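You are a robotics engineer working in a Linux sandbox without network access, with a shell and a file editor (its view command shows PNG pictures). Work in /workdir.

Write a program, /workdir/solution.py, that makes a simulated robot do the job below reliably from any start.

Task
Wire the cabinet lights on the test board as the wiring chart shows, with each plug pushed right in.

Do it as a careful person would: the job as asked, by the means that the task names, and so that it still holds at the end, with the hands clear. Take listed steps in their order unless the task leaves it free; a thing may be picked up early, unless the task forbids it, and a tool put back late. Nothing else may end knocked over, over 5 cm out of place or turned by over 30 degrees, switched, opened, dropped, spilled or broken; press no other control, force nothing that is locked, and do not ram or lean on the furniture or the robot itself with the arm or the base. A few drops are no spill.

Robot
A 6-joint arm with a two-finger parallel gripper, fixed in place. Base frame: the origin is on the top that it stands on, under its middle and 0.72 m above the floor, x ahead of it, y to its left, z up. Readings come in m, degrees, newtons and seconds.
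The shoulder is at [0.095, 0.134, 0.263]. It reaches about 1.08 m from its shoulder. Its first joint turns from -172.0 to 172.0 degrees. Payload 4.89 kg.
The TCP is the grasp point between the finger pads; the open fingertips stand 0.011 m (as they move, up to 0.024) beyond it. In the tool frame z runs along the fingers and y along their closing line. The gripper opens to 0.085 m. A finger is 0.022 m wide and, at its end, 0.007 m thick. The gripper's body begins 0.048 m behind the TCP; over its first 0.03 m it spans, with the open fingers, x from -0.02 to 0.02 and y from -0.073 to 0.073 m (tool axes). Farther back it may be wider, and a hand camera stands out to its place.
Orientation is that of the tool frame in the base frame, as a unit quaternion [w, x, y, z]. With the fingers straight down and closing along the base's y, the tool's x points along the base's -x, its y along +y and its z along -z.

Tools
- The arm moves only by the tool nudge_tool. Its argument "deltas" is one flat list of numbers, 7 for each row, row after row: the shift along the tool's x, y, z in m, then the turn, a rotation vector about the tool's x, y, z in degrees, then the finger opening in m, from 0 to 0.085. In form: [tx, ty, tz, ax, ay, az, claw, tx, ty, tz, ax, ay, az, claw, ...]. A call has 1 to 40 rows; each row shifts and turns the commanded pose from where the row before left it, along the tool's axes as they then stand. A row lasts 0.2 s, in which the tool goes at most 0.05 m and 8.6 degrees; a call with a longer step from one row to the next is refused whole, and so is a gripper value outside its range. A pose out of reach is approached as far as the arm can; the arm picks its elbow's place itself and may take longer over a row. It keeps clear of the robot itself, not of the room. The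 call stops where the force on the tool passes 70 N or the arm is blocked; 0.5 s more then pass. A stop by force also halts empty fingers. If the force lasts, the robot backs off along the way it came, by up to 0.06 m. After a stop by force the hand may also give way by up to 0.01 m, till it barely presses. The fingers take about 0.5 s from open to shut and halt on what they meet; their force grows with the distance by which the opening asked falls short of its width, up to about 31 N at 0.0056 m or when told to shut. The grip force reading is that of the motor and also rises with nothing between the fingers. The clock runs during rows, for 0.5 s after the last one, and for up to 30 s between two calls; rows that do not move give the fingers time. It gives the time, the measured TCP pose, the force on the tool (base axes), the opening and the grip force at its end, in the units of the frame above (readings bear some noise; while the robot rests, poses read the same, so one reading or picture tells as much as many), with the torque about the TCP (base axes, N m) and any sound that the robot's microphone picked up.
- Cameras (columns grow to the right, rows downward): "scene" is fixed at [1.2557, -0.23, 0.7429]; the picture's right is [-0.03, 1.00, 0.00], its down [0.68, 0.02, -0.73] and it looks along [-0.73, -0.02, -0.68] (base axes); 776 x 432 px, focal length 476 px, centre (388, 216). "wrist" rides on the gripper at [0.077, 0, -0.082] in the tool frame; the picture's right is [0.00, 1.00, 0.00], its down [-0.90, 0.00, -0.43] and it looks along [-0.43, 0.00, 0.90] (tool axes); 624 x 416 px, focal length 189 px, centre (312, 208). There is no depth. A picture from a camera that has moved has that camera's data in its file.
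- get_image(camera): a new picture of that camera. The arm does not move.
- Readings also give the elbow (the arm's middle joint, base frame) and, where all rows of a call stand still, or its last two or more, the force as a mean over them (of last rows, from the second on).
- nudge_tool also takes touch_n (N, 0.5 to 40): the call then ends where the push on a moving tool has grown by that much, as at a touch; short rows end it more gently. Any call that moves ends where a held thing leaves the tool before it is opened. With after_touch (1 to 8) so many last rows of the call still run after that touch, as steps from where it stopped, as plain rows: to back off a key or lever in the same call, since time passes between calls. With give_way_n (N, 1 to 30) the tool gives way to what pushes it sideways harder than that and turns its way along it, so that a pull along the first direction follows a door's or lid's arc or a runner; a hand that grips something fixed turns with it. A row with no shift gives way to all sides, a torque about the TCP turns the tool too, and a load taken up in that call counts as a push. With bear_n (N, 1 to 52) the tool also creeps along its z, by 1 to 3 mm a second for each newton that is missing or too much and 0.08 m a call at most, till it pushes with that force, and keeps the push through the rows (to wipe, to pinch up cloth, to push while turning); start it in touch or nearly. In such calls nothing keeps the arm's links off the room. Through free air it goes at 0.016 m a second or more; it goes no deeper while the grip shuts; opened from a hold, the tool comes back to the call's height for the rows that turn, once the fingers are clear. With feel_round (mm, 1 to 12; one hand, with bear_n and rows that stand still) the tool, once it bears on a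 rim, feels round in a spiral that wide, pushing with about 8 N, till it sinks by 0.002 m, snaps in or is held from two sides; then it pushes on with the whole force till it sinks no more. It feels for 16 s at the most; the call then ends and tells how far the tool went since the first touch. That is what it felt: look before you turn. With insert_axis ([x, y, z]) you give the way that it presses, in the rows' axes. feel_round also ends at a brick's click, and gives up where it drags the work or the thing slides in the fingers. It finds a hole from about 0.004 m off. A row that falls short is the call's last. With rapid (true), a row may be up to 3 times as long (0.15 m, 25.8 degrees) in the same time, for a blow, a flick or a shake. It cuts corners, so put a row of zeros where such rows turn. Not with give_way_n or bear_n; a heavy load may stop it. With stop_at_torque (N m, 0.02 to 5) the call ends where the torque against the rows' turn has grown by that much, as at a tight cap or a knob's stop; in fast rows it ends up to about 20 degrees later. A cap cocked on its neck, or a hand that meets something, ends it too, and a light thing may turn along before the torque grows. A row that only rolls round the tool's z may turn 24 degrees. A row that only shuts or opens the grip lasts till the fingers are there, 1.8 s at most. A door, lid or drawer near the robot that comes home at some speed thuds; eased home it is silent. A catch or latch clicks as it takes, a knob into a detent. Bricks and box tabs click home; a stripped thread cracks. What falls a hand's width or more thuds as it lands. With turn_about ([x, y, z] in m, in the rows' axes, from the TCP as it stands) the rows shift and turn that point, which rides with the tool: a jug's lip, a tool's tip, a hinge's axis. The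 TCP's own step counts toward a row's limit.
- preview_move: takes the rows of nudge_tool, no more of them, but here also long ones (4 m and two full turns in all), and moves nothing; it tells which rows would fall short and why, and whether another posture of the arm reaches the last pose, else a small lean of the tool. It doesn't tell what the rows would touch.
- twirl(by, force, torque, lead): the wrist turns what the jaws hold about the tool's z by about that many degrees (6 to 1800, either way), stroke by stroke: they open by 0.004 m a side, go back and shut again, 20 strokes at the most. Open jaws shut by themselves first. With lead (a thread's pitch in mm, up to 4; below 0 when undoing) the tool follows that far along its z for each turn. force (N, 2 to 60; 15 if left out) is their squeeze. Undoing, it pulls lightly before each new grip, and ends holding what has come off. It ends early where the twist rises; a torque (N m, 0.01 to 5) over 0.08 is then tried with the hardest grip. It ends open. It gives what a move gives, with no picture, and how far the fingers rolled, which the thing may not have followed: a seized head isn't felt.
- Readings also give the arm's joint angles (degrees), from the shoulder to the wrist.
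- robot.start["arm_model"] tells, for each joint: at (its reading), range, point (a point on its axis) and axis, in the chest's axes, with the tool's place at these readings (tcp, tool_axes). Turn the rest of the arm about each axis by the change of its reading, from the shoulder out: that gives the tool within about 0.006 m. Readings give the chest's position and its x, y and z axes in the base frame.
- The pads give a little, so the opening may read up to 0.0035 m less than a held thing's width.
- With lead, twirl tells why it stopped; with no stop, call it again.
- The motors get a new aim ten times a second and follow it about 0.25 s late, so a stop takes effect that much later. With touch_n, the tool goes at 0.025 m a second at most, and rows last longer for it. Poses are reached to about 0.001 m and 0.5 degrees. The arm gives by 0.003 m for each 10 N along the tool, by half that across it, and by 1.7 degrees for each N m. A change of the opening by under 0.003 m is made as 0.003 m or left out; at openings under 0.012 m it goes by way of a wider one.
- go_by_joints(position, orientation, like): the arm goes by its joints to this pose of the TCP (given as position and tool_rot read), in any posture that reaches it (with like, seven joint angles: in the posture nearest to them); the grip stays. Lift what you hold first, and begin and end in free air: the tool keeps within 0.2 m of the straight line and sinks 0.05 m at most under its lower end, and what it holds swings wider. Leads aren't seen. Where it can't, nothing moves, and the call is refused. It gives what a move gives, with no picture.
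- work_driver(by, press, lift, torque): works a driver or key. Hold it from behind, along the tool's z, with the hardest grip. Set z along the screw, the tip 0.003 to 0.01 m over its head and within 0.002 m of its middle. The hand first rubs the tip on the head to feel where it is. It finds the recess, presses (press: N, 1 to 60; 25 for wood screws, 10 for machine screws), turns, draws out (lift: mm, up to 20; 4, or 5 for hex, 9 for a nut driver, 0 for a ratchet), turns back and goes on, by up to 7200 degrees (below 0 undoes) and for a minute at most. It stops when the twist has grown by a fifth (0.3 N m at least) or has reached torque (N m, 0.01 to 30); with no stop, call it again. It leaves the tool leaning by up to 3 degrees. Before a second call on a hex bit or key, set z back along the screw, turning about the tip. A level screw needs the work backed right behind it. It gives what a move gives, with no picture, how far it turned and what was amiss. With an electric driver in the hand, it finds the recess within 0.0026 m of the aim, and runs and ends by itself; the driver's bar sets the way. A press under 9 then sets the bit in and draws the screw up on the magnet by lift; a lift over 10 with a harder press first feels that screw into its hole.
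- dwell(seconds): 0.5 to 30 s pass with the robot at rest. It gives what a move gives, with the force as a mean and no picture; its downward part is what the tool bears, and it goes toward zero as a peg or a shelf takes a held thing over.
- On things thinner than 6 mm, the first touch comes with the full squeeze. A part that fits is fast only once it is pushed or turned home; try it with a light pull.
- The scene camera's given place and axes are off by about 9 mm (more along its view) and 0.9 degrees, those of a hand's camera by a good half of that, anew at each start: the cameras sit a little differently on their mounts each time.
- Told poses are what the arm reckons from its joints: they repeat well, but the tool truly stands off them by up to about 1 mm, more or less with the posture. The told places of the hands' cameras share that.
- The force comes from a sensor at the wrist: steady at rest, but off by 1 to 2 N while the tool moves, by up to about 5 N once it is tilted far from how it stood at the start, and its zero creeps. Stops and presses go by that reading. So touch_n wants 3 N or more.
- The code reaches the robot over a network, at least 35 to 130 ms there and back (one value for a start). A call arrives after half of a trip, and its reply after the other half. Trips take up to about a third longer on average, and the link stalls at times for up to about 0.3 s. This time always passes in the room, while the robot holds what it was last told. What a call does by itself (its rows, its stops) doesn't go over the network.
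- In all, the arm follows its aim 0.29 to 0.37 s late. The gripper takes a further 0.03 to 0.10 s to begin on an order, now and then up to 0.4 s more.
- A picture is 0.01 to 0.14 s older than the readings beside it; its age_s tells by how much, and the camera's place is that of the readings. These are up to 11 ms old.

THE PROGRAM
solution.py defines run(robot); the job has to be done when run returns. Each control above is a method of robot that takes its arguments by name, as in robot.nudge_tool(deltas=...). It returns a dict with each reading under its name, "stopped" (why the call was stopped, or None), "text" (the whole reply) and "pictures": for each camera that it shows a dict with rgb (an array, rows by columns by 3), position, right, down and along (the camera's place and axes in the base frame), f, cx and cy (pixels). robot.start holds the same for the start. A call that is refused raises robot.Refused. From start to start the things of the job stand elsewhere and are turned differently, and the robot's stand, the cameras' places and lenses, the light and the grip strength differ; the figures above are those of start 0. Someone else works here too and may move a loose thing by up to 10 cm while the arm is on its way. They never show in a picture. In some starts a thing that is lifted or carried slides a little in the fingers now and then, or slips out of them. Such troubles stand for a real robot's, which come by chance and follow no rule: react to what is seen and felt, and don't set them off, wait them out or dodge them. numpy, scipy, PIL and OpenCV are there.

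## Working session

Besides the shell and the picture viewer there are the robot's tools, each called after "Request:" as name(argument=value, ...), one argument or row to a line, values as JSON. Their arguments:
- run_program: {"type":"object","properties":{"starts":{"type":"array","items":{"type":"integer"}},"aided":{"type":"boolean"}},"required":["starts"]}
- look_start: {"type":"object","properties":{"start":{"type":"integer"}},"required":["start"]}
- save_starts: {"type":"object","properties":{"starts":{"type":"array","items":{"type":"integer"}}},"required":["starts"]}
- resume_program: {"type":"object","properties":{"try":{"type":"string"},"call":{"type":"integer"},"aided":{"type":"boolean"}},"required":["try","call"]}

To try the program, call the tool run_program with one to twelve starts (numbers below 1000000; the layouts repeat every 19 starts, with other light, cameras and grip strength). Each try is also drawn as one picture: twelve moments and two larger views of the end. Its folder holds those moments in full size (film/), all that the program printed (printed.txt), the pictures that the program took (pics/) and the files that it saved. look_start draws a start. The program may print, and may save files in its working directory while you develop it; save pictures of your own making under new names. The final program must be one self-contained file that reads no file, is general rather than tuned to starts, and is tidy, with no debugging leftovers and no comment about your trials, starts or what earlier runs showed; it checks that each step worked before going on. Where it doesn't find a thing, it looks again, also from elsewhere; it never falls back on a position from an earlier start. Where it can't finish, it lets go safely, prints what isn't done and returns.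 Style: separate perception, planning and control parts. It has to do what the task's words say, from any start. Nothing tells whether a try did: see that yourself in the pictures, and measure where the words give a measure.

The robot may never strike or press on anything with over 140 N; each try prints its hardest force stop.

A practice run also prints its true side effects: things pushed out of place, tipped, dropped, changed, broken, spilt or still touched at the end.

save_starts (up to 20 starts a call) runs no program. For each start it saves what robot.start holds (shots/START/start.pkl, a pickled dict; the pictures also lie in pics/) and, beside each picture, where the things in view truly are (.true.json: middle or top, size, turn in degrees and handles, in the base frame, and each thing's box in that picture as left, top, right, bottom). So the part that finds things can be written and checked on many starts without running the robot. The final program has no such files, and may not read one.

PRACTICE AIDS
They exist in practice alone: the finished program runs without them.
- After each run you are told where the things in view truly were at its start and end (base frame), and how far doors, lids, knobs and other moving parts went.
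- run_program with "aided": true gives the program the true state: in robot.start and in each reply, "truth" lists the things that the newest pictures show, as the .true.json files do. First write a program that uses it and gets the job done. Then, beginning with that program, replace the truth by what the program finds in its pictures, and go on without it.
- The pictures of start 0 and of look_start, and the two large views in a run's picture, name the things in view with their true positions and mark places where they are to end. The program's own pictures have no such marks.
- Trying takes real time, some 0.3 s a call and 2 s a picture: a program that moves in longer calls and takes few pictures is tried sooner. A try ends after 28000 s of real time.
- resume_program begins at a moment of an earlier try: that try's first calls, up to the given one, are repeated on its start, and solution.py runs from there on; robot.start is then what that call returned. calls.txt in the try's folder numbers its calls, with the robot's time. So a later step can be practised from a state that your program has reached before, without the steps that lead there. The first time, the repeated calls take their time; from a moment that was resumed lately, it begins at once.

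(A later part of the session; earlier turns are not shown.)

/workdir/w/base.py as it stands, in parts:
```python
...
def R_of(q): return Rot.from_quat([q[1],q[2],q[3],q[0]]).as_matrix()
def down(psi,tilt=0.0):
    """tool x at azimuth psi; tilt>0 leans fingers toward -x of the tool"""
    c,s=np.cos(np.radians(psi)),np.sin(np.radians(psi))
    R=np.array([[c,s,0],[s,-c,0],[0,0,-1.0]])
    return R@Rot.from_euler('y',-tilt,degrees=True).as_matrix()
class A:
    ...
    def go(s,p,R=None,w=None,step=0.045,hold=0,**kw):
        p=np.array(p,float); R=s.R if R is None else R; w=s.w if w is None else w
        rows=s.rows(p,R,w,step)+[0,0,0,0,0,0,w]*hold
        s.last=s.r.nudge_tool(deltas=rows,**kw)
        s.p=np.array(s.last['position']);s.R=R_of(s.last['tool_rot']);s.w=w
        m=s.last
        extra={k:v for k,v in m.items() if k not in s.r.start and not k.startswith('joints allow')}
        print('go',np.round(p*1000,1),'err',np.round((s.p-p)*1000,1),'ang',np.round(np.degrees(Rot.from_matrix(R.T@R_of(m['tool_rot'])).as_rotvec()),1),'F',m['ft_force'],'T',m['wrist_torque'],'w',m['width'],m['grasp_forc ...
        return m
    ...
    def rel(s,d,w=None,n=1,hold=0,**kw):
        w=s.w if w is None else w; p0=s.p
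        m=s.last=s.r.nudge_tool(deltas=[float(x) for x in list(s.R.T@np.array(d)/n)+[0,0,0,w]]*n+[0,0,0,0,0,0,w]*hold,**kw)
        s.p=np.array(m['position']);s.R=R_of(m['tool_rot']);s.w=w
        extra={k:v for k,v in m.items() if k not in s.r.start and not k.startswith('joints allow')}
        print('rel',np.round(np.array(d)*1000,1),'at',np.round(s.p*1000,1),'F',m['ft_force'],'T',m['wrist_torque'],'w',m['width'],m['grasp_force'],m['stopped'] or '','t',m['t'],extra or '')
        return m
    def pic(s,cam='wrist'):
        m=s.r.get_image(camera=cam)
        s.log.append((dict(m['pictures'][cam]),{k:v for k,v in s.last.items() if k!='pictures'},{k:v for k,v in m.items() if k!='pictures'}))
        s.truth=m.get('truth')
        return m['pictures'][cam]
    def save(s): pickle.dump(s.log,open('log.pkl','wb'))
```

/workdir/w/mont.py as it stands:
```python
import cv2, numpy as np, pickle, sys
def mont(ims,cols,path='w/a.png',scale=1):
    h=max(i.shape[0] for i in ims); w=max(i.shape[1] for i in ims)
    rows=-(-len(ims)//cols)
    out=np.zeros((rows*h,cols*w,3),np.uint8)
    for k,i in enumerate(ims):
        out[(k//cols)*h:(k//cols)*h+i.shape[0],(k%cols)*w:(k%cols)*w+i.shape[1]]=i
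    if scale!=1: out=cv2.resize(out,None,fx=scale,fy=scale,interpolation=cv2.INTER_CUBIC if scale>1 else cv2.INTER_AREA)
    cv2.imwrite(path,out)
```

```bash
cd /workdir; sed -n 1,34p runs/006_start1/printed.txt | cut -c1-170; python3 -c "
import sys; sys.path.insert(0,'w')
from mont import *
L=pickle.load(open('runs/006_start1/log.pkl','rb'))
print(len(L))
def crop(i,x=212,y=130,w=200,h=170,s=3):
    return cv2.resize(L[i][0]['rgb'][y:y+h,x:x+w,::-1],None,fx=s,fy=s,interpolation=cv2.INTER_CUBIC)
mont([crop(1),crop(2),crop(3),crop(4),L[6][0]['rgb'][...,::-1],L[12][0]['rgb'][...,::-1]],3)
"
```

```text
go [300. 420. 280.] err [ 0.4  0.5 -0.5] ang [ 0.2  0.1 -0. ] F [-0.2, 0.2, 0.0] T [-0.03, -0.03, -0.01] w 0.0852 0.1  t 2.5 
go [279. 394.  90.] err [-0.5  0.2 -0.4] ang [-0.1  0.  -0. ] F [0.5, 0.0, 0.1] T [0.0, 0.07, 0.0] w 0.03 0.1  t 4.2 
{'name': 'white plug', 'centre': [0.249, 0.394, 0.006], 'size': [0.012, 0.012, 0.045], 'yaw': 86.0, 'tilt': 90, 'foot_top_z': [0.0, 0.012]}
go [254.5 393.6  40. ] err [-0.4  0.4  0.7] ang [-0.1 -0.1 -0.3] F [0.2, 0.1, -0.1] T [-0.01, 0.03, 0.01] w 0.03 0.0  t 5.4 
go [254.5 393.6  25.5] err [ 0.2 -0.  -0.4] ang [-0.1  0.   0.2] F [0.1, 0.2, -0.2] T [-0.02, 0.01, 0.01] w 0.03 0.0  t 6.3 
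go [254.5 393.6  25.5] err [-0.3 -0.   0.5] ang [-0.1  0.1  0.2] F [0.6, 0.7, -0.3] T [-0.08, 0.09, 0.0] w 0.03 0.1  t 7.3 
rel [0 0 0] at [254.2 393.6  26.1] F [0.3, 0.1, 0.0] T [-0.01, 0.04, 0.0] w 0.012 35.6  t 8.5 {'mean force': [-0.02, 0.14, 0.43]}
go [254.5 393.6  48.1] err [ 0.2  0.3 -0.5] ang [ 0.2  0.1 -0.2] F [-0.2, 0.1, -0.1] T [0.0, -0.01, -0.01] w 0.012 35.8  t 9.5 
go [228.  379.   45.1] err [0.2 0.  0.5] ang [0.1 0.1 0.1] F [0.1, 0.6, -0.3] T [-0.08, 0.03, 0.01] w 0.012 35.5  t 10.6 
go [228.  379.   45.1] err [-0.1  0.3 -0.6] ang [0.1 0.1 0.1] F [0.5, 0.6, -0.2] T [-0.08, 0.06, 0.0] w 0.012 35.5  t 11.5 
go [228.  379.   45.1] err [-0.1  0.1  0.3] ang [-0.2 -0.6 -0.3] F [0.2, 0.4, -0.1] T [-0.05, 0.03, -0.01] w 0.012 36.3  t 12.4 
rel [-6.  0.  0.] at [222.2 378.2  45.3] F [0.7, 0.2, -0.2] T [-0.03, 0.1, 0.0] w 0.012 36.5  t 13.4 
rel [-1.5  0.   0. ] at [220.4 378.9  45.3] F [0.5, 0.1, -0.1] T [-0.01, 0.08, -0.02] w 0.012 35.8  t 14.4 
rel [-1.5  0.   0. ] at [219.1 378.4  45.3] F [0.7, 0.2, -0.2] T [-0.02, 0.1, 0.0] w 0.012 35.5  t 15.3 
rel [-1.5  0.   0. ] at [217.7 378.6  45.7] F [1.2, -1.6, 1.7] T [-0.05, 0.11, 0.04] w 0.012 35.6  t 16.2 
rel [-1.5  0.   0. ] at [217.3 378.6  45.7] F [2.4, -2.0, 3.3] T [-0.04, 0.13, 0.05] w 0.012 35.8  t 17.1 
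rel [-1.5  0.   0. ] at [215.5 378.6  45.9] F [3.4, -1.5, 3.2] T [-0.07, 0.17, 0.04] w 0.012 35.4  t 18.0 
rel [-1.5  0.   0. ] at [214.8 378.3  46.2] F [5.2, -0.3, 2.9] T [0.05, 0.09, -0.01] w 0.012 35.9  t 18.9 
rel [-1.5  0.   0. ] at [213.6 378.5  46. ] F [7.2, -0.4, 2.4] T [0.02, -0.03, 0.0] w 0.012 36.0  t 19.9 
rel [-1.5  0.   0. ] at [212.8 378.5  46.4] F [8.6, -0.1, 2.4] T [-0.02, -0.08, 0.0] w 0.012 36.0  t 20.8 
rel [-1.5  0.   0. ] at [212.1 378.4  46.2] F [10.7, -1.0, 1.9] T [-0.02, -0.1, 0.03] w 0.012 35.6  t 21.7 
rel [-1.5  0.   0. ] at [210.4 378.5  46.3] F [11.1, -1.7, 1.9] T [-0.05, -0.08, 0.04] w 0.012 35.7  t 22.6 
rel [-1.5  0.   0. ] at [208.8 378.4  46.3] F [11.1, -0.5, 1.7] T [-0.04, -0.06, 0.02] w 0.012 36.0  t 23.5 {'heard': 'snap'}
rel [-1.5  0.   0. ] at [207.8 378.3  46.3] F [12.3, -0.7, 2.1] T [-0.09, -0.09, 0.0] w 0.012 36.3  t 24.4 
rel [-1.5  0.   0. ] at [207.8 378.2  46.3] F [16.1, -2.0, 1.6] T [-0.09, -0.16, 0.03] w 0.012 36.0  t 25.6 
rel [-1.5  0.   0. ] at [207.7 378.1  46.4] F [19.6, -0.8, 0.3] T [-0.07, -0.16, -0.04] w 0.012 35.5  t 26.5 
rel [-1.5  0.   0. ] at [207.7 378.1  46.4] F [25.5, -3.2, -0.5] T [-0.08, -0.25, -0.01] w 0.012 36.1  t 27.4 
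rel [-1.5  0.   0. ] at [207.6 378.1  46.5] F [29.0, -4.4, -0.6] T [-0.13, -0.28, 0.01] w 0.012 35.9  t 28.3 
rel [3. 0. 0.] at [207.6 378.1  46.5] F [22.5, -1.9, -0.6] T [-0.09, -0.32, -0.02] w 0.012 35.7  t 29.3 
rel [3. 0. 0.] at [207.8 378.1  46.3] F [13.5, -0.6, 0.6] T [-0.09, -0.13, 0.0] w 0.012 35.3  t 30.2 
rel [0 0 0] at [207.8 378.   46.2] F [0.3, 0.2, -0.1] T [-0.02, 0.06, 0.0] w 0.024 0.0  t 31.8 {'mean force': [0.51, 0.62, -0.17]}
rel [ 0.  0. 40.] at [204.6 378.2  84.9] F [0.4, 0.2, -0.6] T [-0.02, 0.07, -0.01] w 0.024 0.1  t 32.7 
go [283. 454.  90.] err [-0.1  0.7  0.5] ang [ 0.1 -0.2 -0.1] F [0.1, 0.2, -0.3] T [-0.02, 0.01, -0.01] w 0.03 0.1  t 34.1 
{'name': 'white plug', 'centre': [0.252, 0.454, 0.006], 'size': [0.012, 0.012, 0.045], 'yaw': 76.0, 'tilt': 90, 'foot_top_z': [0.0, 0.012]}
13
```

View /workdir/w/a.png

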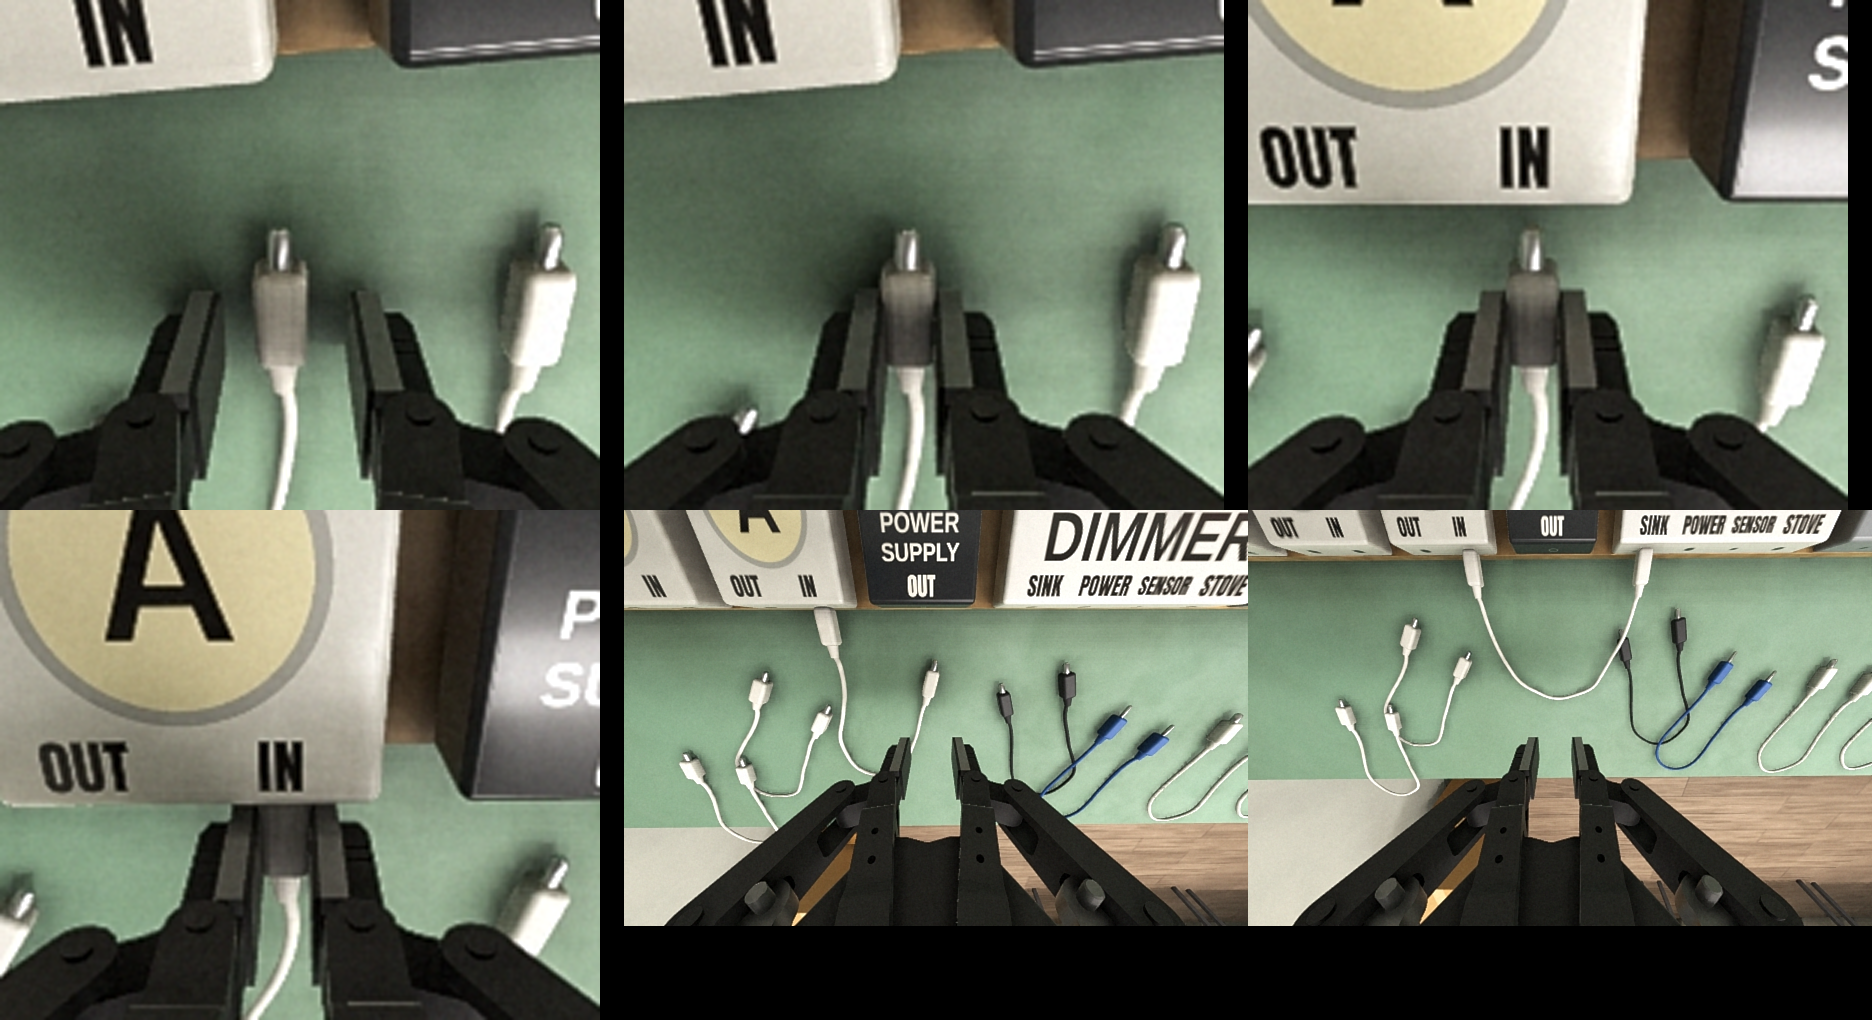

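```bash
cd /workdir; python3 - <<'E'
s=open('w/base.py').read()
s=s.replace("        s.p=np.array(s.last['position']);s.R=R_of(s.last['tool_rot']);s.w=w\n","        s.p=p;s.R=R;s.w=w\n")
s=s.replace("np.round((s.p-p)*1000,1)","np.round((np.array(m['position'])-p)*1000,1)")
s=s.replace("        s.p=np.array(m['position']);s.R=R_of(m['tool_rot']);s.w=w\n","        s.p=s.p+d;s.w=w\n")
s=s.replace("'at',np.round(s.p*1000,1)","'at',np.round(np.array(m['position'])*1000,1)")
s=s.replace("    def pic(","""    def sync(s): s.p=np.array(s.last['position'])
    def pic(""")
open('w/base.py','w').write(s)
E
cat w/base.py > solution.py; cat >> solution.py <<'E'
def plug(a,name,near):
    a.pic()
    T=a.truth['things'] if isinstance(a.truth,dict) else a.truth
    c=min([t for t in T if t['name']==name],key=lambda t:np.linalg.norm(np.array(t['centre'][:2])-near))
    print(c)
    return np.array(c['centre']),90-c['yaw']
def do(a,name,near,ysock,pin,offs,last):
    a.go([near[0]+0.05,near[1],0.07],down(180),0.024)
    c,az=plug(a,name,near)
    az=-az
    u=np.array([np.cos(np.radians(az)),np.sin(np.radians(az)),0])
    g=c+u*(0.005+(pin-0.01)/2); R=down(180+az)
    a.go([g[0],g[1],0.04],R); a.go([g[0],g[1],0.0255],R); a.pic()
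    a.rel([0,0,0],0.0); z0=a.last['position'][2]; a.pic()
    z=z0+0.020
    a.go([g[0],g[1],z+0.02],R)
    x0=0.208+pin+0.004
    a.go([x0,ysock,z+0.02],down(180),step=0.025)
    for dy,dz in offs:
        a.go([x0,ysock+dy,z+dz])
        a.go([x0-0.013,ysock+dy,z+dz],step=0.004)
        a.go([x0,ysock+dy,z+dz])
    a.go([x0,ysock+last[0],z+last[1]]); a.pic()
    m=a.rel([0,0,0],hold=2,bear_n=28,feel_round=8,insert_axis=[1,0,0]); print(m['text'])
    a.rel([0,0,0],hold=2)
    a.rel([0.002,0,0])
    a.rel([0.002,0,0])
    a.rel([0.002,0,0])
    a.pic()
    a.rel([0,0,0],0.024)
    a.rel([0,0,0.04]); a.sync()
def run(robot):
    a=A(robot)
    a.go([0.3,0.62,0.28],down(180)); 
    do(a,'blue plug',(0.321,0.704),0.7145,0.014,[(0.001,0),(0.002,0),(0.003,0),(-0.002,0),(0,0.002),(0,-0.002)],(0.003,0.002))
    do(a,'black plug',(0.273,0.528),0.4495,0.01,[(0.001,0),(0.002,0),(0.003,0),(-0.002,0),(0,0.002),(0,-0.002)],(-0.002,-0.003))
    do(a,'blue plug',(0.298,0.648),0.6035,0.014,[],(0,0))
    a.go([0.33,0.55,0.14],down(180)); a.pic()
    a.save()
E
```

```text
(no output)
```

Request:
run_program(
  starts=[1],
  aided=true,
)

```text
start 1: the program ran to its end; ended at 130 s after 96 calls; force stops 0; side effects: none; picture: runs/007_start1/film.png
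truly, at the start (base frame, m): white lead middle [0.446, 0.19, 0.002]; white plug middle [0.352, 0.173, 0.006], turned 82.0 degrees; white plug middle [0.361, 0.232, 0.006], turned 82.0 degrees; white lead middle [0.35, 0.265, 0.002]; white plug middle [0.259, 0.29, 0.006], turned 56.0 degrees; white plug middle [0.292, 0.34, 0.006], turned 56.0 degrees; white lead middle [0.341, 0.418, 0.002]; white plug middle [0.249, 0.394, 0.006], turned 86.0 degrees; white plug middle [0.253, 0.454, 0.006], turned 86.0 degrees; black lead middle [0.349, 0.586, 0.002]; black plug middle [0.273, 0.528, 0.006], turned 109.0 degrees; black plug middle [0.254, 0.585, 0.006], turned 109.0 degrees; blue lead middle [0.394, 0.639, 0.004]; blue plug middle [0.298, 0.648, 0.006], turned 65.0 degrees; blue plug middle [0.321, 0.704, 0.006], turned 67.0 degrees; white lead middle [0.401, 0.791, 0.002]
truly, at the end (base frame, m): white lead middle [0.446, 0.19, 0.002]; white plug middle [0.352, 0.173, 0.006], turned 82.0 degrees; white plug middle [0.361, 0.232, 0.006], turned 82.0 degrees; white lead middle [0.35, 0.265, 0.002]; white plug middle [0.259, 0.29, 0.006], turned 56.0 degrees; white plug middle [0.292, 0.34, 0.006], turned 56.0 degrees; white lead middle [0.341, 0.418, 0.002]; white plug middle [0.249, 0.394, 0.006], turned 86.0 degrees; white plug middle [0.253, 0.454, 0.006], turned 86.0 degrees; black lead middle [0.312, 0.49, 0.009]; black plug middle [0.21, 0.452, 0.027], turned 94.0 degrees; black plug middle [0.249, 0.579, 0.006], turned 54.0 degrees; blue lead middle [0.318, 0.719, 0.008]; blue plug middle [0.28, 0.637, 0.006], turned 127.0 degrees; blue plug middle [0.203, 0.715, 0.026], turned 90.0 degrees; white lead middle [0.401, 0.791, 0.002]
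0.3] T [-0.13, -0.05, -0.03] w 0.024 0.0  t 93.3 
{'name': 'blue plug', 'centre': [0.28, 0.637, 0.006], 'size': [0.012, 0.012, 0.049], 'yaw': 127.0, 'tilt': 90, 'foot_top_z': [0.0, 0.012]}
go [285.6 641.2  40. ] err [11.1  0.3 16. ] ang [ 7.5 -9.5  0.1] F [0.0, 1.4, 0.7] T [-0.18, 0.03, -0.06] w 0.024 0.1  t 95.2 
go [285.6 641.2  25.5] err [14.4 -0.6 16.3] ang [ 7.5 -9.5  0.2] F [-0.4, 1.3, 0.7] T [-0.17, -0.02, -0.04] w 0.024 0.1  t 96.1 
rel [0 0 0] at [299.8 640.5  41.6] F [-0.4, 1.4, 0.8] T [-0.18, -0.03, -0.04] w 0.0 29.3  t 97.3 {'mean force': [-0.33, 1.38, 0.74]}
go [285.6 641.2  81.6] err [ 2.3  0.3 15.1] ang [ 7.5 -9.5  0.2] F [-0.2, 1.1, 0.0] T [-0.14, -0.02, -0.05] w 0.0 29.0  t 98.5 
go [226.  603.5  81.6] err [3.5 0.1 3.4] ang [  0.3 -11.9   0.5] F [-0.6, 1.4, 0.2] T [-0.17, -0.07, -0.05] w 0.0 28.9  t 100.2 
go [226.  603.5  61.6] err [ 8.  -0.1  3.8] ang [  0.5 -11.9   0.5] F [-0.6, 1.3, 0.4] T [-0.17, -0.08, -0.04] w 0.0 29.1  t 101.2 
rel [0 0 0] at [198.6 605.2  52.9] F [7.5, 4.3, 5.7] T [-0.1, -0.07, -0.04] w 0.0 28.7  t 121.6 {'mean force': [6.17, 1.48, 2.08], 'the tool went since the first touch': [0.0009, 0.0014, -0.0044]}
t: 121.6
position: [0.1986, 0.6052, 0.0529]
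tool_rot: [0.106, 0.005, 0.994, -0.001]
ft_force: [7.5, 4.3, 5.7]
mean force: [6.17, 1.48, 2.08]
wrist_torque: [-0.1, -0.07, -0.04]
width: 0.0
grasp_force: 28.7
joint angles: [69.2, 38.3, 0.0, 105.0, 147.6, 101.5, 69.2]
elbow: [0.147, 0.249, 0.5959]
joints allow a turn about the tool's z of: [100.0, -240.0]
the tool went since the first touch: [0.0009, 0.0014, -0.0044]
chest position: [-0.0001, -0.0001, 0.263]
chest axes: [[1.0, 0.0, 0.0], [0.0, 1.0, 0.0001], [0.0, -0.0001, 1.0]]
rel [0 0 0] at [198.6 605.2  52.8] F [7.6, 4.7, 5.7] T [-0.17, -0.05, -0.05] w 0.0 29.3  t 122.9 {'mean force': [7.51, 4.57, 5.63]}
rel [2. 0. 0.] at [198.8 603.8  51.7] F [2.7, 2.6, 2.2] T [-0.18, 0.0, -0.05] w 0.0 28.8  t 123.8 
rel [2. 0. 0.] at [199.4 603.3  50.5] F [-0.4, 1.9, 0.8] T [-0.24, -0.02, -0.04] w 0.0 29.1  t 124.7 
rel [2. 0. 0.] at [201.9 604.1  51.6] F [-0.5, 1.7, 0.3] T [-0.22, -0.05, -0.04] w 0.0 29.0  t 125.6 
rel [0 0 0] at [202.  604.1  51.6] F [-0.8, 1.6, 0.4] T [-0.2, -0.1, -0.04] w 0.024 0.1  t 127.0 {'mean force': [-0.72, 1.65, 0.45]}
rel [ 0.  0. 40.] at [193.5 603.6  90.5] F [-0.4, 1.4, 0.3] T [-0.18, -0.04, -0.06] w 0.024 0.3  t 128.0 
go [330. 550. 140.] err [-14.1   0.1  28. ] ang [  0.3 -11.9   0.5] F [-0.7, 1.4, 0.0] T [-0.16, -0.08, -0.04] w 0.024 0.1  t 129.5
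```

```bash
cd /workdir; grep -v -E "^(chest|elbow|joint|wrist_t|tool_rot|width|grasp|t:)" runs/007_start1/printed.txt | sed -E 's/ T \[[^]]*\]//; s/ ang \[[^]]*\]//' | cut -c1-260 | head -82 | grep -v -E "^go \[22[26]\."
```

```text
go [300. 620. 280.] err [ 0.   0.4 -0.3] F [-0.1, -0.2, 0.0] w 0.0852 0.0  t 3.8 
go [371. 704.  70.] err [-1.4  0.3 -0.2] F [0.3, -0.4, -0.1] w 0.024 0.1  t 5.7 
{'name': 'blue plug', 'centre': [0.321, 0.704, 0.006], 'size': [0.012, 0.012, 0.049], 'yaw': 67.0, 'tilt': 90, 'foot_top_z': [0.0, 0.012]}
go [327.4 701.3  40. ] err [-0.2  0.  -0.8] F [0.4, 0.0, 0.0] w 0.024 0.2  t 8.0 
go [327.4 701.3  25.5] err [-0.   0.4  0.3] F [-0.2, 0.1, -0.1] w 0.024 0.0  t 8.9 
rel [0 0 0] at [327.3 701.6  25.7] F [0.0, -0.1, 0.1] w 0.012 35.9  t 10.1 {'mean force': [-0.08, -0.1, 0.22]}
go [327.4 701.3  65.7] err [-0.3  0.  -0.1] F [0.2, 0.2, -0.4] w 0.012 35.7  t 11.1 
go [213.  715.5  45.7] err [ 1.1 -0.5  0.2] F [4.6, -4.3, 0.8] w 0.012 35.6  t 15.3 
go [213.  716.5  45.7] err [ 1.5 -1.5 -0. ] F [4.2, -5.2, 0.7] w 0.012 35.9  t 18.6 
go [213.  717.5  45.7] err [8.2 0.1 0.7] F [23.3, 1.3, -2.7] w 0.012 35.7  t 22.0 
go [213.  712.5  45.7] err [0.6 1.7 0.2] F [5.0, 7.3, -1.6] w 0.012 35.2  t 25.3 
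go [213.  714.5  47.7] err [ 0.6  0.1 -1.7] F [5.0, -0.4, -4.3] w 0.012 35.5  t 28.7 
go [213.  714.5  43.7] err [ 8.  -0.1  0.4] F [24.5, 2.3, -2.1] w 0.012 36.2  t 32.0 
rel [0 0 0] at [206.5 714.9  46.3] F [1.9, 1.0, -0.2] w 0.012 35.7 stopped in row 3: it sank and bears again, or is held from two sides; the commanded pose is now the measured one t 39.5 {'mean force': [8.79, -0.03, -0.15], 'the tool went since the first touch
position: [0.2065, 0.7149, 0.0463]
ft_force: [1.9, 1.0, -0.2]
mean force: [8.79, -0.03, -0.15]
the tool went since the first touch: [-0.0149, -0.0028, -0.0014]
heard: snap
stopped in row 3: it sank and bears again, or is held from two sides; the commanded pose is now the measured one
rel [0 0 0] at [206.5 714.9  46.3] F [0.5, 0.6, -0.4] w 0.012 35.4  t 40.8 {'mean force': [0.8, 0.83, -0.43]}
rel [2. 0. 0.] at [206.6 714.9  46.2] F [-4.0, 2.0, -0.1] w 0.012 35.6  t 41.7 
rel [2. 0. 0.] at [207.4 714.7  46.4] F [-7.5, 1.7, -1.2] w 0.012 35.5  t 42.6 
rel [2. 0. 0.] at [209.2 714.8  46.5] F [-7.8, 2.4, -1.8] w 0.012 35.7  t 43.5 
rel [0 0 0] at [209.1 714.8  46.5] F [0.6, 0.4, -0.2] w 0.024 0.1  t 45.2 {'mean force': [0.22, 0.49, -0.29]}
rel [ 0.  0. 40.] at [210.6 714.7  86.7] F [-0.1, 0.3, -0.3] w 0.024 0.0  t 46.1 
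go [323. 528.  70.] err [ 0.4 -0.5  7. ] F [-0.1, 0.8, -0.1] w 0.024 0.1  t 47.8 
{'name': 'black plug', 'centre': [0.273, 0.528, 0.006], 'size': [0.012, 0.012, 0.045], 'yaw': 109.0, 'tilt': 90, 'foot_top_z': [0.0, 0.012]}
go [277.7 529.6  40. ] err [ 2.5 -0.2  4.5] F [0.4, 0.3, 0.1] w 0.024 0.0  t 49.2 
go [277.7 529.6  25.5] err [ 3.4 -0.2  4.2] F [0.6, 0.5, 0.4] w 0.024 0.0  t 50.1 
rel [0 0 0] at [281.1 529.2  29.7] F [0.3, 0.3, 0.5] w 0.012 36.1  t 51.4 {'mean force': [0.08, 0.28, 0.47]}
go [277.7 529.6  69.7] err [ 0.4 -0.3  4.3] F [0.1, 0.5, -0.4] w 0.012 35.9  t 52.4 
go [209.  450.5  49.7] err [ 6.4 -0.9  1.9] F [16.7, -2.6, -0.9] w 0.012 35.6  t 56.3 
go [209.  451.5  49.7] err [ 6.4 -1.4  2. ] F [16.0, -5.8, 1.9] w 0.012 36.2  t 59.7 
go [209.  452.5  49.7] err [9.5 0.  3.5] F [26.1, -1.8, 1.5] w 0.012 35.8  t 63.0 
go [209.  447.5  49.7] err [6.3 1.7 3. ] F [17.2, 1.9, -0.1] w 0.012 35.7  t 66.4 
go [209.  449.5  51.7] err [6.7 0.1 2.1] F [19.9, -0.7, 0.7] w 0.012 36.0  t 69.7 
go [209.  449.5  47.7] err [8.6 0.1 3.5] F [24.3, -0.9, 1.1] w 0.012 35.7  t 73.1 
rel [0 0 0] at [210.7 449.2  56.1] F [1.6, 0.5, 0.3] w 0.012 35.5 stopped in row 3: it sank and bears again, or is held from two sides; the commanded pose is now the measured one t 84.8 {'mean force': [11.43, 0.73, 1.6], 'the tool went since the first touch': 
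position: [0.2107, 0.4492, 0.0561]
ft_force: [1.6, 0.5, 0.3]
mean force: [11.43, 0.73, 1.6]
the tool went since the first touch: [-0.0075, 0.0019, 0.0072]
stopped in row 3: it sank and bears again, or is held from two sides; the commanded pose is now the measured one
rel [0 0 0] at [210.8 449.2  56. ] F [0.6, 1.2, 0.1] w 0.012 35.2  t 86.2 {'mean force': [0.72, 1.09, 0.31]}
rel [2. 0. 0.] at [211.  449.2  55.9] F [-5.8, 0.5, 0.7] w 0.012 35.7  t 87.1 
rel [2. 0. 0.] at [211.1 449.2  55.8] F [-9.0, 2.6, -1.8] w 0.012 35.7  t 88.0 
rel [2. 0. 0.] at [211.4 449.7  55.5] F [-14.7, 1.5, -1.2] w 0.012 35.6  t 88.9 
rel [0 0 0] at [211.4 449.7  55.5] F [0.2, 1.4, 0.1] w 0.024 0.0  t 90.5 {'mean force': [0.02, 1.27, 0.08]}
rel [ 0.  0. 40.] at [207.9 449.7  96.2] F [-0.3, 1.4, 0.0] w 0.024 0.1  t 91.4 
go [348. 648.  70.] err [ 3.6 -0.4 28.4] F [-0.4, 1.1, 0.3] w 0.024 0.0  t 93.3 
{'name': 'blue plug', 'centre': [0.28, 0.637, 0.006], 'size': [0.012, 0.012, 0.049], 'yaw': 127.0, 'tilt': 90, 'foot_top_z': [0.0, 0.012]}
go [285.6 641.2  40. ] err [11.1  0.3 16. ] F [0.0, 1.4, 0.7] w 0.024 0.1  t 95.2 
go [285.6 641.2  25.5] err [14.4 -0.6 16.3] F [-0.4, 1.3, 0.7] w 0.024 0.1  t 96.1 
```

```bash
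mkdir -p /workdir/src; cd /workdir; cat > src/a_head.py <<'E'
"""Wire the cabinet lights on the test board as the wiring chart shows.

Parts: job data, perception, planning, control, and the job itself.
Unless noted, places are in the board frame: its origin is on the table under the middle
of the dimmer's front face, x points out of the sockets, y along the board, z up.
"""
import itertools
from dataclasses import dataclass, field
from typing import Optional

import cv2
import numpy as np
from scipy import ndimage
from scipy.optimize import least_squares, linear_sum_assignment
from scipy.spatial import cKDTree
from scipy.spatial.transform import Rotation

# ======================================================================================
# Job data
# ======================================================================================

CHART = (
    ("black", "POWER SUPPLY out", "DIMMER power"),
    ("blue", "MOTION SENSOR out", "DIMMER sensor"),
    ("white", "DIMMER sink", "A in"),
    ("white", "A out", "B in"),
    ("white", "B out", "C in"),
    ("white", "DIMMER stove", "D in"),
    ("white", "D out", "E in"),
)
SOCKET_Y = {
    "C in": -0.396, "B out": -0.339, "B in": -0.301, "A out": -0.244, "A in": -0.206,
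    "POWER SUPPLY out": -0.135, "DIMMER sink": -0.057, "DIMMER power": -0.019,
    "DIMMER sensor": 0.019, "DIMMER stove": 0.057, "MOTION SENSOR out": 0.130,
    "D in": 0.201, "D out": 0.239, "E in": 0.296,
}
SOCKET_Z = 0.026
# Middle, width and brightness of each module: C, B, A, supply, dimmer, sensor, D, E.
MODULES = ((-0.415, 0.076, 0.9), (-0.320, 0.076, 0.9), (-0.225, 0.076, 0.9),
           (-0.135, 0.070, 0.2), (0.0, 0.164, 0.9), (0.130, 0.058, 0.55),
           (0.220, 0.076, 0.9), (0.315, 0.076, 0.9))
MODULE_DEPTH, MODULE_TOP = 0.076, 0.040
BOARD_BACK, BOARD_ENDS = -0.110, (-0.465, 0.385)

PLUG_HALF_WIDTH, PLUG_HALF_LENGTH, RELIEF_LENGTH = 0.006, 0.013, 0.010
PIN_LENGTH = {"white": 0.010, "black": 0.010, "blue": 0.014}
PIN_RADIUS = {"white": 0.00275, "black": 0.00275, "blue": 0.00175}
CORD_RADIUS, CORD_LENGTH = 0.0018, 0.230

UP = np.array([0.0, 0.0, 1.0])


def turn_z(angle):
    return Rotation.from_rotvec(angle * UP).as_matrix()


def heading(angle):
    """Level unit vector(s) at the given angle(s)."""
    return np.stack([np.cos(angle), np.sin(angle)], -1)


def wrap(angle):
    return (angle + np.pi) % (2 * np.pi) - np.pi


@dataclass
class Frame:
    """Where the board frame lies in the robot's base frame."""
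    x: float = 0.0
    y: float = 0.0
    yaw: float = 0.0

    def to_base(self, point, axes):
        turn = turn_z(self.yaw)
        return turn @ point + (self.x, self.y, 0.0), turn @ axes

    def from_base(self, point, axes):
        turn = turn_z(-self.yaw)
        return turn @ (np.asarray(point) - (self.x, self.y, 0.0)), turn @ axes

E
cat > src/b_board.py <<'E'

# ======================================================================================
# Perception: cameras and the board
# ======================================================================================

class View:
    """A picture with its camera's place; mount is the camera's shift and turn on its seat."""

    def __init__(self, picture, frame=Frame(), mount=np.zeros(6)):
        told = np.stack([picture["right"], picture["down"], picture["along"]], 1)
        told = Rotation.from_matrix(told).as_matrix()
        self.place, self.axes = frame.from_base(
            picture["position"] + told @ mount[:3],
            told @ Rotation.from_rotvec(mount[3:]).as_matrix())
        self.rgb = np.ascontiguousarray(picture["rgb"], np.float32)
        self.focal = picture["f"]
        self.centre = np.array([picture["cx"], picture["cy"]]) - 0.5

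    def project(self, points):
        local = (np.asarray(points) - self.place) @ self.axes
        return self.centre + self.focal * local[..., :2] / np.maximum(local[..., 2:], 1e-3)

    def depth(self, points):
        return (np.asarray(points) - self.place) @ self.axes[:, 2]

    def along_sight(self, points, height):
        """Where the lines of sight through the points meet a level plane."""
        rays = np.asarray(points) - self.place
        return self.place + rays * (height - self.place[2]) / rays[..., 2:]

    def sample(self, points, layer=None):
        """Values of the picture (or of a layer of its size) at a 2-D array of points."""
        pixels = self.project(points).astype(np.float32)
        return cv2.remap(self.rgb if layer is None else layer,
                         pixels[..., 0], pixels[..., 1], cv2.INTER_LINEAR)

    def sees(self, points, free=None):
        """Which of a 2-D array of points lie in the picture, or in its free part."""
        layer = np.ones(self.rgb.shape[:2], np.float32) if free is None else free
        return self.sample(points, layer) > 0.99


def level_grid(x_range, y_range, height, step):
    x, y = np.meshgrid(np.arange(*x_range, step), np.arange(*y_range, step), indexing="ij")
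    return np.stack([x, y, np.full_like(x, height)], -1)


def greenness(rgb):
    return (rgb[..., 1] - (rgb[..., 0] + rgb[..., 2]) / 2) / (rgb[..., 1] + 12)


def board_pattern(points):
    """Brightness and greenness that the board shows from above, and where they are known."""
    x, y = points[..., 0], points[..., 1]

    def near_board(margin):
        return ((x > BOARD_BACK - margin) & (x < margin)
                & (y > BOARD_ENDS[0] - margin) & (y < BOARD_ENDS[1] + margin))

    bright = np.where(near_board(0.0), 0.5, 0.6)
    for middle, width, shade in MODULES:
        bright[(abs(y - middle) < width / 2) & (x < 0) & (x > -MODULE_DEPTH)] = shade
    return np.float32(bright), np.float32(~near_board(0.0)), near_board(0.03)


def find_board(picture):
    """Rough board frame from any picture that shows most of it, and the match's quality."""
    step, reach = 0.005, 1.35
    view = View(picture)
    grid = level_grid((-reach, reach), (-reach, reach), 0.03, step)
    rgb, seen = view.sample(grid), view.sees(grid)
    layers = [rgb.mean(-1), np.clip(greenness(rgb), 0.0, 0.15)]
    layers = [np.float32(np.where(seen, layer, layer[seen].mean())) for layer in layers]
    stencil = level_grid((-0.5, 0.5), (-0.5, 0.5), 0.0, step)

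    def match(yaw):
        *patterns, known = board_pattern(stencil @ turn_z(yaw))
        weight = np.float32(known) / known.sum()
        score = 0.0
        for layer, pattern in zip(layers, patterns):
            pattern = (pattern - pattern[known].mean()) / pattern[known].std()
            mean, square, product = (
                cv2.matchTemplate(a, b, cv2.TM_CCORR)
                for a, b in ((layer, weight), (layer ** 2, weight), (layer, weight * pattern)))
            score += product / np.sqrt(np.maximum(square - mean ** 2, 0) + 0.1 * layer.var()) / 2
        row, column = np.unravel_index(score.argmax(), score.shape)
        return score[row, column], row * step - reach + 0.5, column * step - reach + 0.5, yaw

    coarse = sorted(map(match, np.radians(np.arange(0, 360, 6))), reverse=True)
    fine = {round(np.degrees(c[3])) + d for c in coarse[:2] for d in range(-3, 4)}
    quality, x, y, yaw = max(match(np.radians(angle)) for angle in fine)
    return Frame(x, y, wrap(yaw)), quality


def module_outlines():
    """Points along the edges of the module tops, their outward normals and brightness."""
    points, normals, shades = [], [], []
    for middle, width, shade in MODULES:
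        across = np.arange(-MODULE_DEPTH + 0.008, -0.006, 0.004)
        along = middle + np.arange(-width / 2 + 0.008, width / 2 - 0.006, 0.004)
        edges = [([(x, middle + s * width / 2) for x in across], (0, s, 0)) for s in (-1, 1)]
        edges += [([(x, y) for y in along], (s, 0, 0)) for x, s in ((0.0, 1), (-MODULE_DEPTH, -1))]
        for places, normal in edges:
            points += [(x, y, MODULE_TOP) for x, y in places]
            normals += [normal] * len(places)
            shades += [shade] * len(places)
    return np.array(points), np.array(normals, float), np.array(shades)


def module_edges(view, free, search):
    """Pairs the outline points with the edges in the picture: points, normals, pixels."""
    points, normals, shades = module_outlines()
    sight = view.place - points
    lean = (sight * normals).sum(1) / sight[:, 2]
    keep = (lean < 0.03) & (np.hypot(sight[:, 0], sight[:, 1]) < 1.3 * sight[:, 2]) & (shades > 0.7)
    points, normals = points[keep], normals[keep]
    if len(points) < 10:
        return np.empty((0, 3)), np.empty((0, 3)), np.empty((0, 2))
    blue = cv2.GaussianBlur(view.rgb[..., 2], (0, 0), 0.6)

    def edge_strength(where):
        inner, outer = where - 0.0007 * normals[:, None], where + 0.0007 * normals[:, None]
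        seen = view.sees(inner, free) & view.sees(outer, free)
        return np.where(seen, view.sample(inner, blue) - view.sample(outer, blue), 0.0)

    shifts = level_grid((-search, search + 1e-6), (-search, search + 1e-6), 0.0, 0.001).reshape(-1, 3)
    shift = shifts[np.clip(edge_strength(points[:, None] + shifts), -20, 50).sum(0).argmax()]
    offsets = np.linspace(-0.003, 0.003, 41)
    profile = edge_strength((points + shift)[:, None] + offsets[:, None] * normals[:, None])
    peak = profile.max(1)
    weight = np.clip(profile - 0.6 * peak[:, None], 0, None) + 1e-9
    found = points + shift + ((weight @ offsets) / weight.sum(1))[:, None] * normals
    good = (peak > 15) & (np.maximum(profile[:, 0], profile[:, -1]) < 0.6 * peak)
    return points[good], normals[good], view.project(found[good])


def calibrate(pictures, frame):
    """Board frame and wrist camera mount that fit all pictures, with the typical misfit."""
    spread = np.array([0.05, 0.05, 0.1, 0.005, 0.005, 0.008, 0.01, 0.01, 0.01])
    prior = np.array([frame.x, frame.y, frame.yaw, 0, 0, 0, 0, 0, 0])

    def views(state):
        return [View(picture, Frame(*state[:3]), state[3:]) for picture in pictures]

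    def misfit(state, edges):
        errors = []
        for view, (points, normals, pixels) in zip(views(state), edges):
            rays = np.c_[(pixels - view.centre) / view.focal, np.ones(len(pixels))] @ view.axes.T
            seen = view.along_sight(view.place + rays, MODULE_TOP)
            errors.append(((seen - points) * normals).sum(1) * 1000)
        return np.concatenate(errors + [(state - prior) / spread * 0.5])

    state = prior
    for search in (0.030, 0.010, 0.002, 0.001):
        edges = [module_edges(view, clear_of_hand(view), search) for view in views(state)]
        fit = least_squares(misfit, state, args=(edges,), loss="soft_l1", f_scale=0.4, x_scale=spread)
        state = fit.x
    enough = sum(len(points) >= 25 for points, _, _ in edges) >= len(pictures) - 1
    return Frame(*state[:3]), state[3:], np.median(abs(fit.fun)) / 1000 if enough else np.inf


def clear_of_hand(view):
    """The part of a wrist picture that the hand, with fingers nearly shut, leaves free."""
    rows, columns = np.indices(view.rgb.shape[:2])
    side = abs(columns - view.centre[0]) / view.focal
    down = (rows - view.centre[1]) / view.focal
    return np.float32(down < 0.04 + 0.62 * np.maximum(side - 0.26, 0))

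E
cat > w/t_board.py <<'E'
import sys,time,pickle; sys.path.insert(0,'w')
exec(open('src/a_head.py').read()+open('src/b_board.py').read())
for i in [0,1,2,3,4,5,6,8,9,10,11,12,13,14,15,16,17,18]:
    s=pickle.load(open(f'shots/{i}/start.pkl','rb'))
    t=time.process_time(); f,q=find_board(s['pictures']['scene'])
    print(i,round(f.x,3),round(f.y,3),round(np.degrees(f.yaw),1),'q',round(q,2),round(time.process_time()-t,1),'s')
E
python3 w/t_board.py
```

```text
Traceback (most recent call last):
  File "/workdir/w/t_board.py", line 5, in <module>
    t=time.process_time(); f,q=find_board(s['pictures']['scene'])
                               ~~~~~~~~~~^^^^^^^^^^^^^^^^^^^^^^^^
  File "<string>", line 169, in find_board
  File "<string>", line 162, in match
  File "<string>", line 163, in <genexpr>
cv2.error: OpenCV(4.12.0) /io/opencv/modules/imgproc/src/templmatch.cpp:1168: error: (-215:Assertion failed) (depth == CV_8U || depth == CV_32F) && type == _templ.type() && _img.dims() <= 2 in function 'matchTemplate'
```

```bash
cd /workdir; sed -i 's/weight = np.float32(known) \/ known.sum()/weight = np.float32(known \/ known.sum())/' src/b_board.py; python3 w/t_board.py
cat > w/t_cal.py <<'E'
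import sys,time,pickle; sys.path.insert(0,'w')
exec(open('src/a_head.py').read()+open('src/b_board.py').read())
import __main__
def clear_of_hand(view):
    rows, columns = np.indices(view.rgb.shape[:2]); return np.float32(rows<232)
L=pickle.load(open('runs/005_start1/log.pkl','rb'))
for ids in ([0,2,4,12,14],[1,4,13],[1,4,11,15],[0,1,2,3,4,5,11,12,13,14,15,21,22,23,24,25],[1,4,22,24],[1,3,26],[1,4,7,9,13]):
  for f0 in (Frame(0.2,0.57,0.015),Frame(0.175,0.595,-0.015)):
    t=time.process_time(); f,m,e=calibrate([L[i][0] for i in ids],f0)
    print(ids[:6],np.round([f.x*1000,f.y*1000,np.degrees(f.yaw)],2),np.round(m[:3]*1000,1),np.round(np.degrees(m[3:]),2),round(e*1000,2),round(time.process_time()-t,1))
E
python3 w/t_cal.py
```

```text
0 0.455 -0.285 43.0 q 0.63 5.5 s
1 0.19 0.565 0.0 q 0.72 5.5 s
2 0.265 0.6 1.0 q 0.62 6.6 s
3 0.26 0.545 -1.0 q 0.58 5.4 s
4 0.095 0.525 -180.0 q 0.61 4.7 s
5 0.22 0.54 0.0 q 0.65 4.2 s
6 0.215 0.53 0.0 q 0.65 4.2 s
8 0.25 0.585 0.0 q 0.69 4.0 s
9 0.2 0.6 1.0 q 0.64 6.5 s
10 0.155 0.575 1.0 q 0.66 4.4 s
11 0.265 0.54 0.0 q 0.69 4.8 s
12 0.17 0.585 0.0 q 0.6 5.6 s
13 0.195 0.54 0.0 q 0.61 4.9 s
14 0.205 0.585 0.0 q 0.68 4.5 s
15 0.25 0.605 0.0 q 0.61 4.3 s
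16 0.27 0.54 1.0 q 0.62 6.8 s
17 0.21 0.595 0.0 q 0.7 6.6 s
18 0.165 0.57 0.0 q 0.66 5.5 s
[0, 2, 4, 12, 14] [ 1.8975e+02  5.8560e+02 -6.0000e-02] [  1.3   1.6 -11.4] [-0.36  0.78  0.72] 0.22 1.8
[0, 2, 4, 12, 14] [ 1.8967e+02  5.8546e+02 -6.0000e-02] [  1.9   1.4 -12.2] [-0.51  0.58  0.61] 0.31 2.3
[1, 4, 13] [ 1.9012e+02  5.8556e+02 -3.0000e-02] [  3.4   1.6 -11.9] [-0.54  0.2   0.38] 0.26 1.2
[1, 4, 13] [ 1.8189e+02  5.7810e+02 -3.0000e-02] [ -4.   -3.4 -14. ] [0.34 0.16 0.37] 0.29 1.4
[1, 4, 11, 15] [ 1.8933e+02  5.8576e+02 -5.0000e-02] [  3.1   1.5 -12.5] [-0.43  0.3   0.46] 0.34 1.5
[1, 4, 11, 15] [ 1.8932e+02  5.8575e+02 -5.0000e-02] [  3.1   1.4 -12.5] [-0.44  0.31  0.47] 0.35 1.3
[0, 1, 2, 3, 4, 5] [ 1.8963e+02  5.8541e+02 -5.0000e-02] [  2.7   2.  -12.3] [-0.32  0.31  0.47] 0.37 12.9
[0, 1, 2, 3, 4, 5] [ 1.8963e+02  5.8541e+02 -5.0000e-02] [  2.7   2.  -12.3] [-0.32  0.31  0.47] 0.37 14.4
[1, 4, 22, 24] [ 1.8988e+02  5.8522e+02 -4.0000e-02] [  3.    1.2 -12. ] [-0.61  0.19  0.38] 0.23 1.3
[1, 4, 22, 24] [ 1.8988e+02  5.8522e+02 -3.0000e-02] [  3.    1.2 -12.1] [-0.61  0.2   0.38] 0.23 1.3
[1, 3, 26] [ 1.8959e+02  5.8572e+02 -3.0000e-02] [  3.8   2.2 -10.7] [-0.03  0.01  0.32] 0.23 1.4
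[1, 3, 26] [ 1.8954e+02  5.8567e+02 -3.0000e-02] [  3.6   2.2 -11. ] [-0.05  0.06  0.32] 0.22 1.3
[1, 4, 7, 9, 13] [ 1.8948e+02  5.8622e+02 -4.0000e-02] [  3.7   5.4 -10.1] [1.   0.29 0.44] 0.41 1.7
[1, 4, 7, 9, 13] [ 1.8316e+02  5.7746e+02 -4.0000e-02] [ -4.9  -7.1 -15. ] [-1.25  0.23  0.41] 0.18 1.7
```

```bash
cd /workdir; cat > w/t_cal2.py <<'E'
import sys,time,pickle; sys.path.insert(0,'w')
exec(open('src/a_head.py').read()+open('src/b_board.py').read())
from mont import mont
def clear_of_hand(view):
    rows, columns = np.indices(view.rgb.shape[:2]); return np.float32(rows<232)
L=pickle.load(open('runs/005_start1/log.pkl','rb'))
ims=[]
for i,f in ((1,Frame(0.175,0.595,-0.015)),(13,Frame(0.175,0.595,-0.015)),(22,Frame(0.175,0.595,-0.015)),(26,Frame(0.175,0.595,-0.015))):
    v=View(L[i][0],f)
    p,n,px=module_edges(v,clear_of_hand(v),0.03)
    im=np.uint8(v.rgb[...,::-1]).copy()
    for q in px: cv2.circle(im,tuple(np.int32(q+0.5)),1,(0,0,255),-1)
    ims.append(im[:300])
mont(ims,2)
E
python3 w/t_cal2.py
```

```text
(no output)
```

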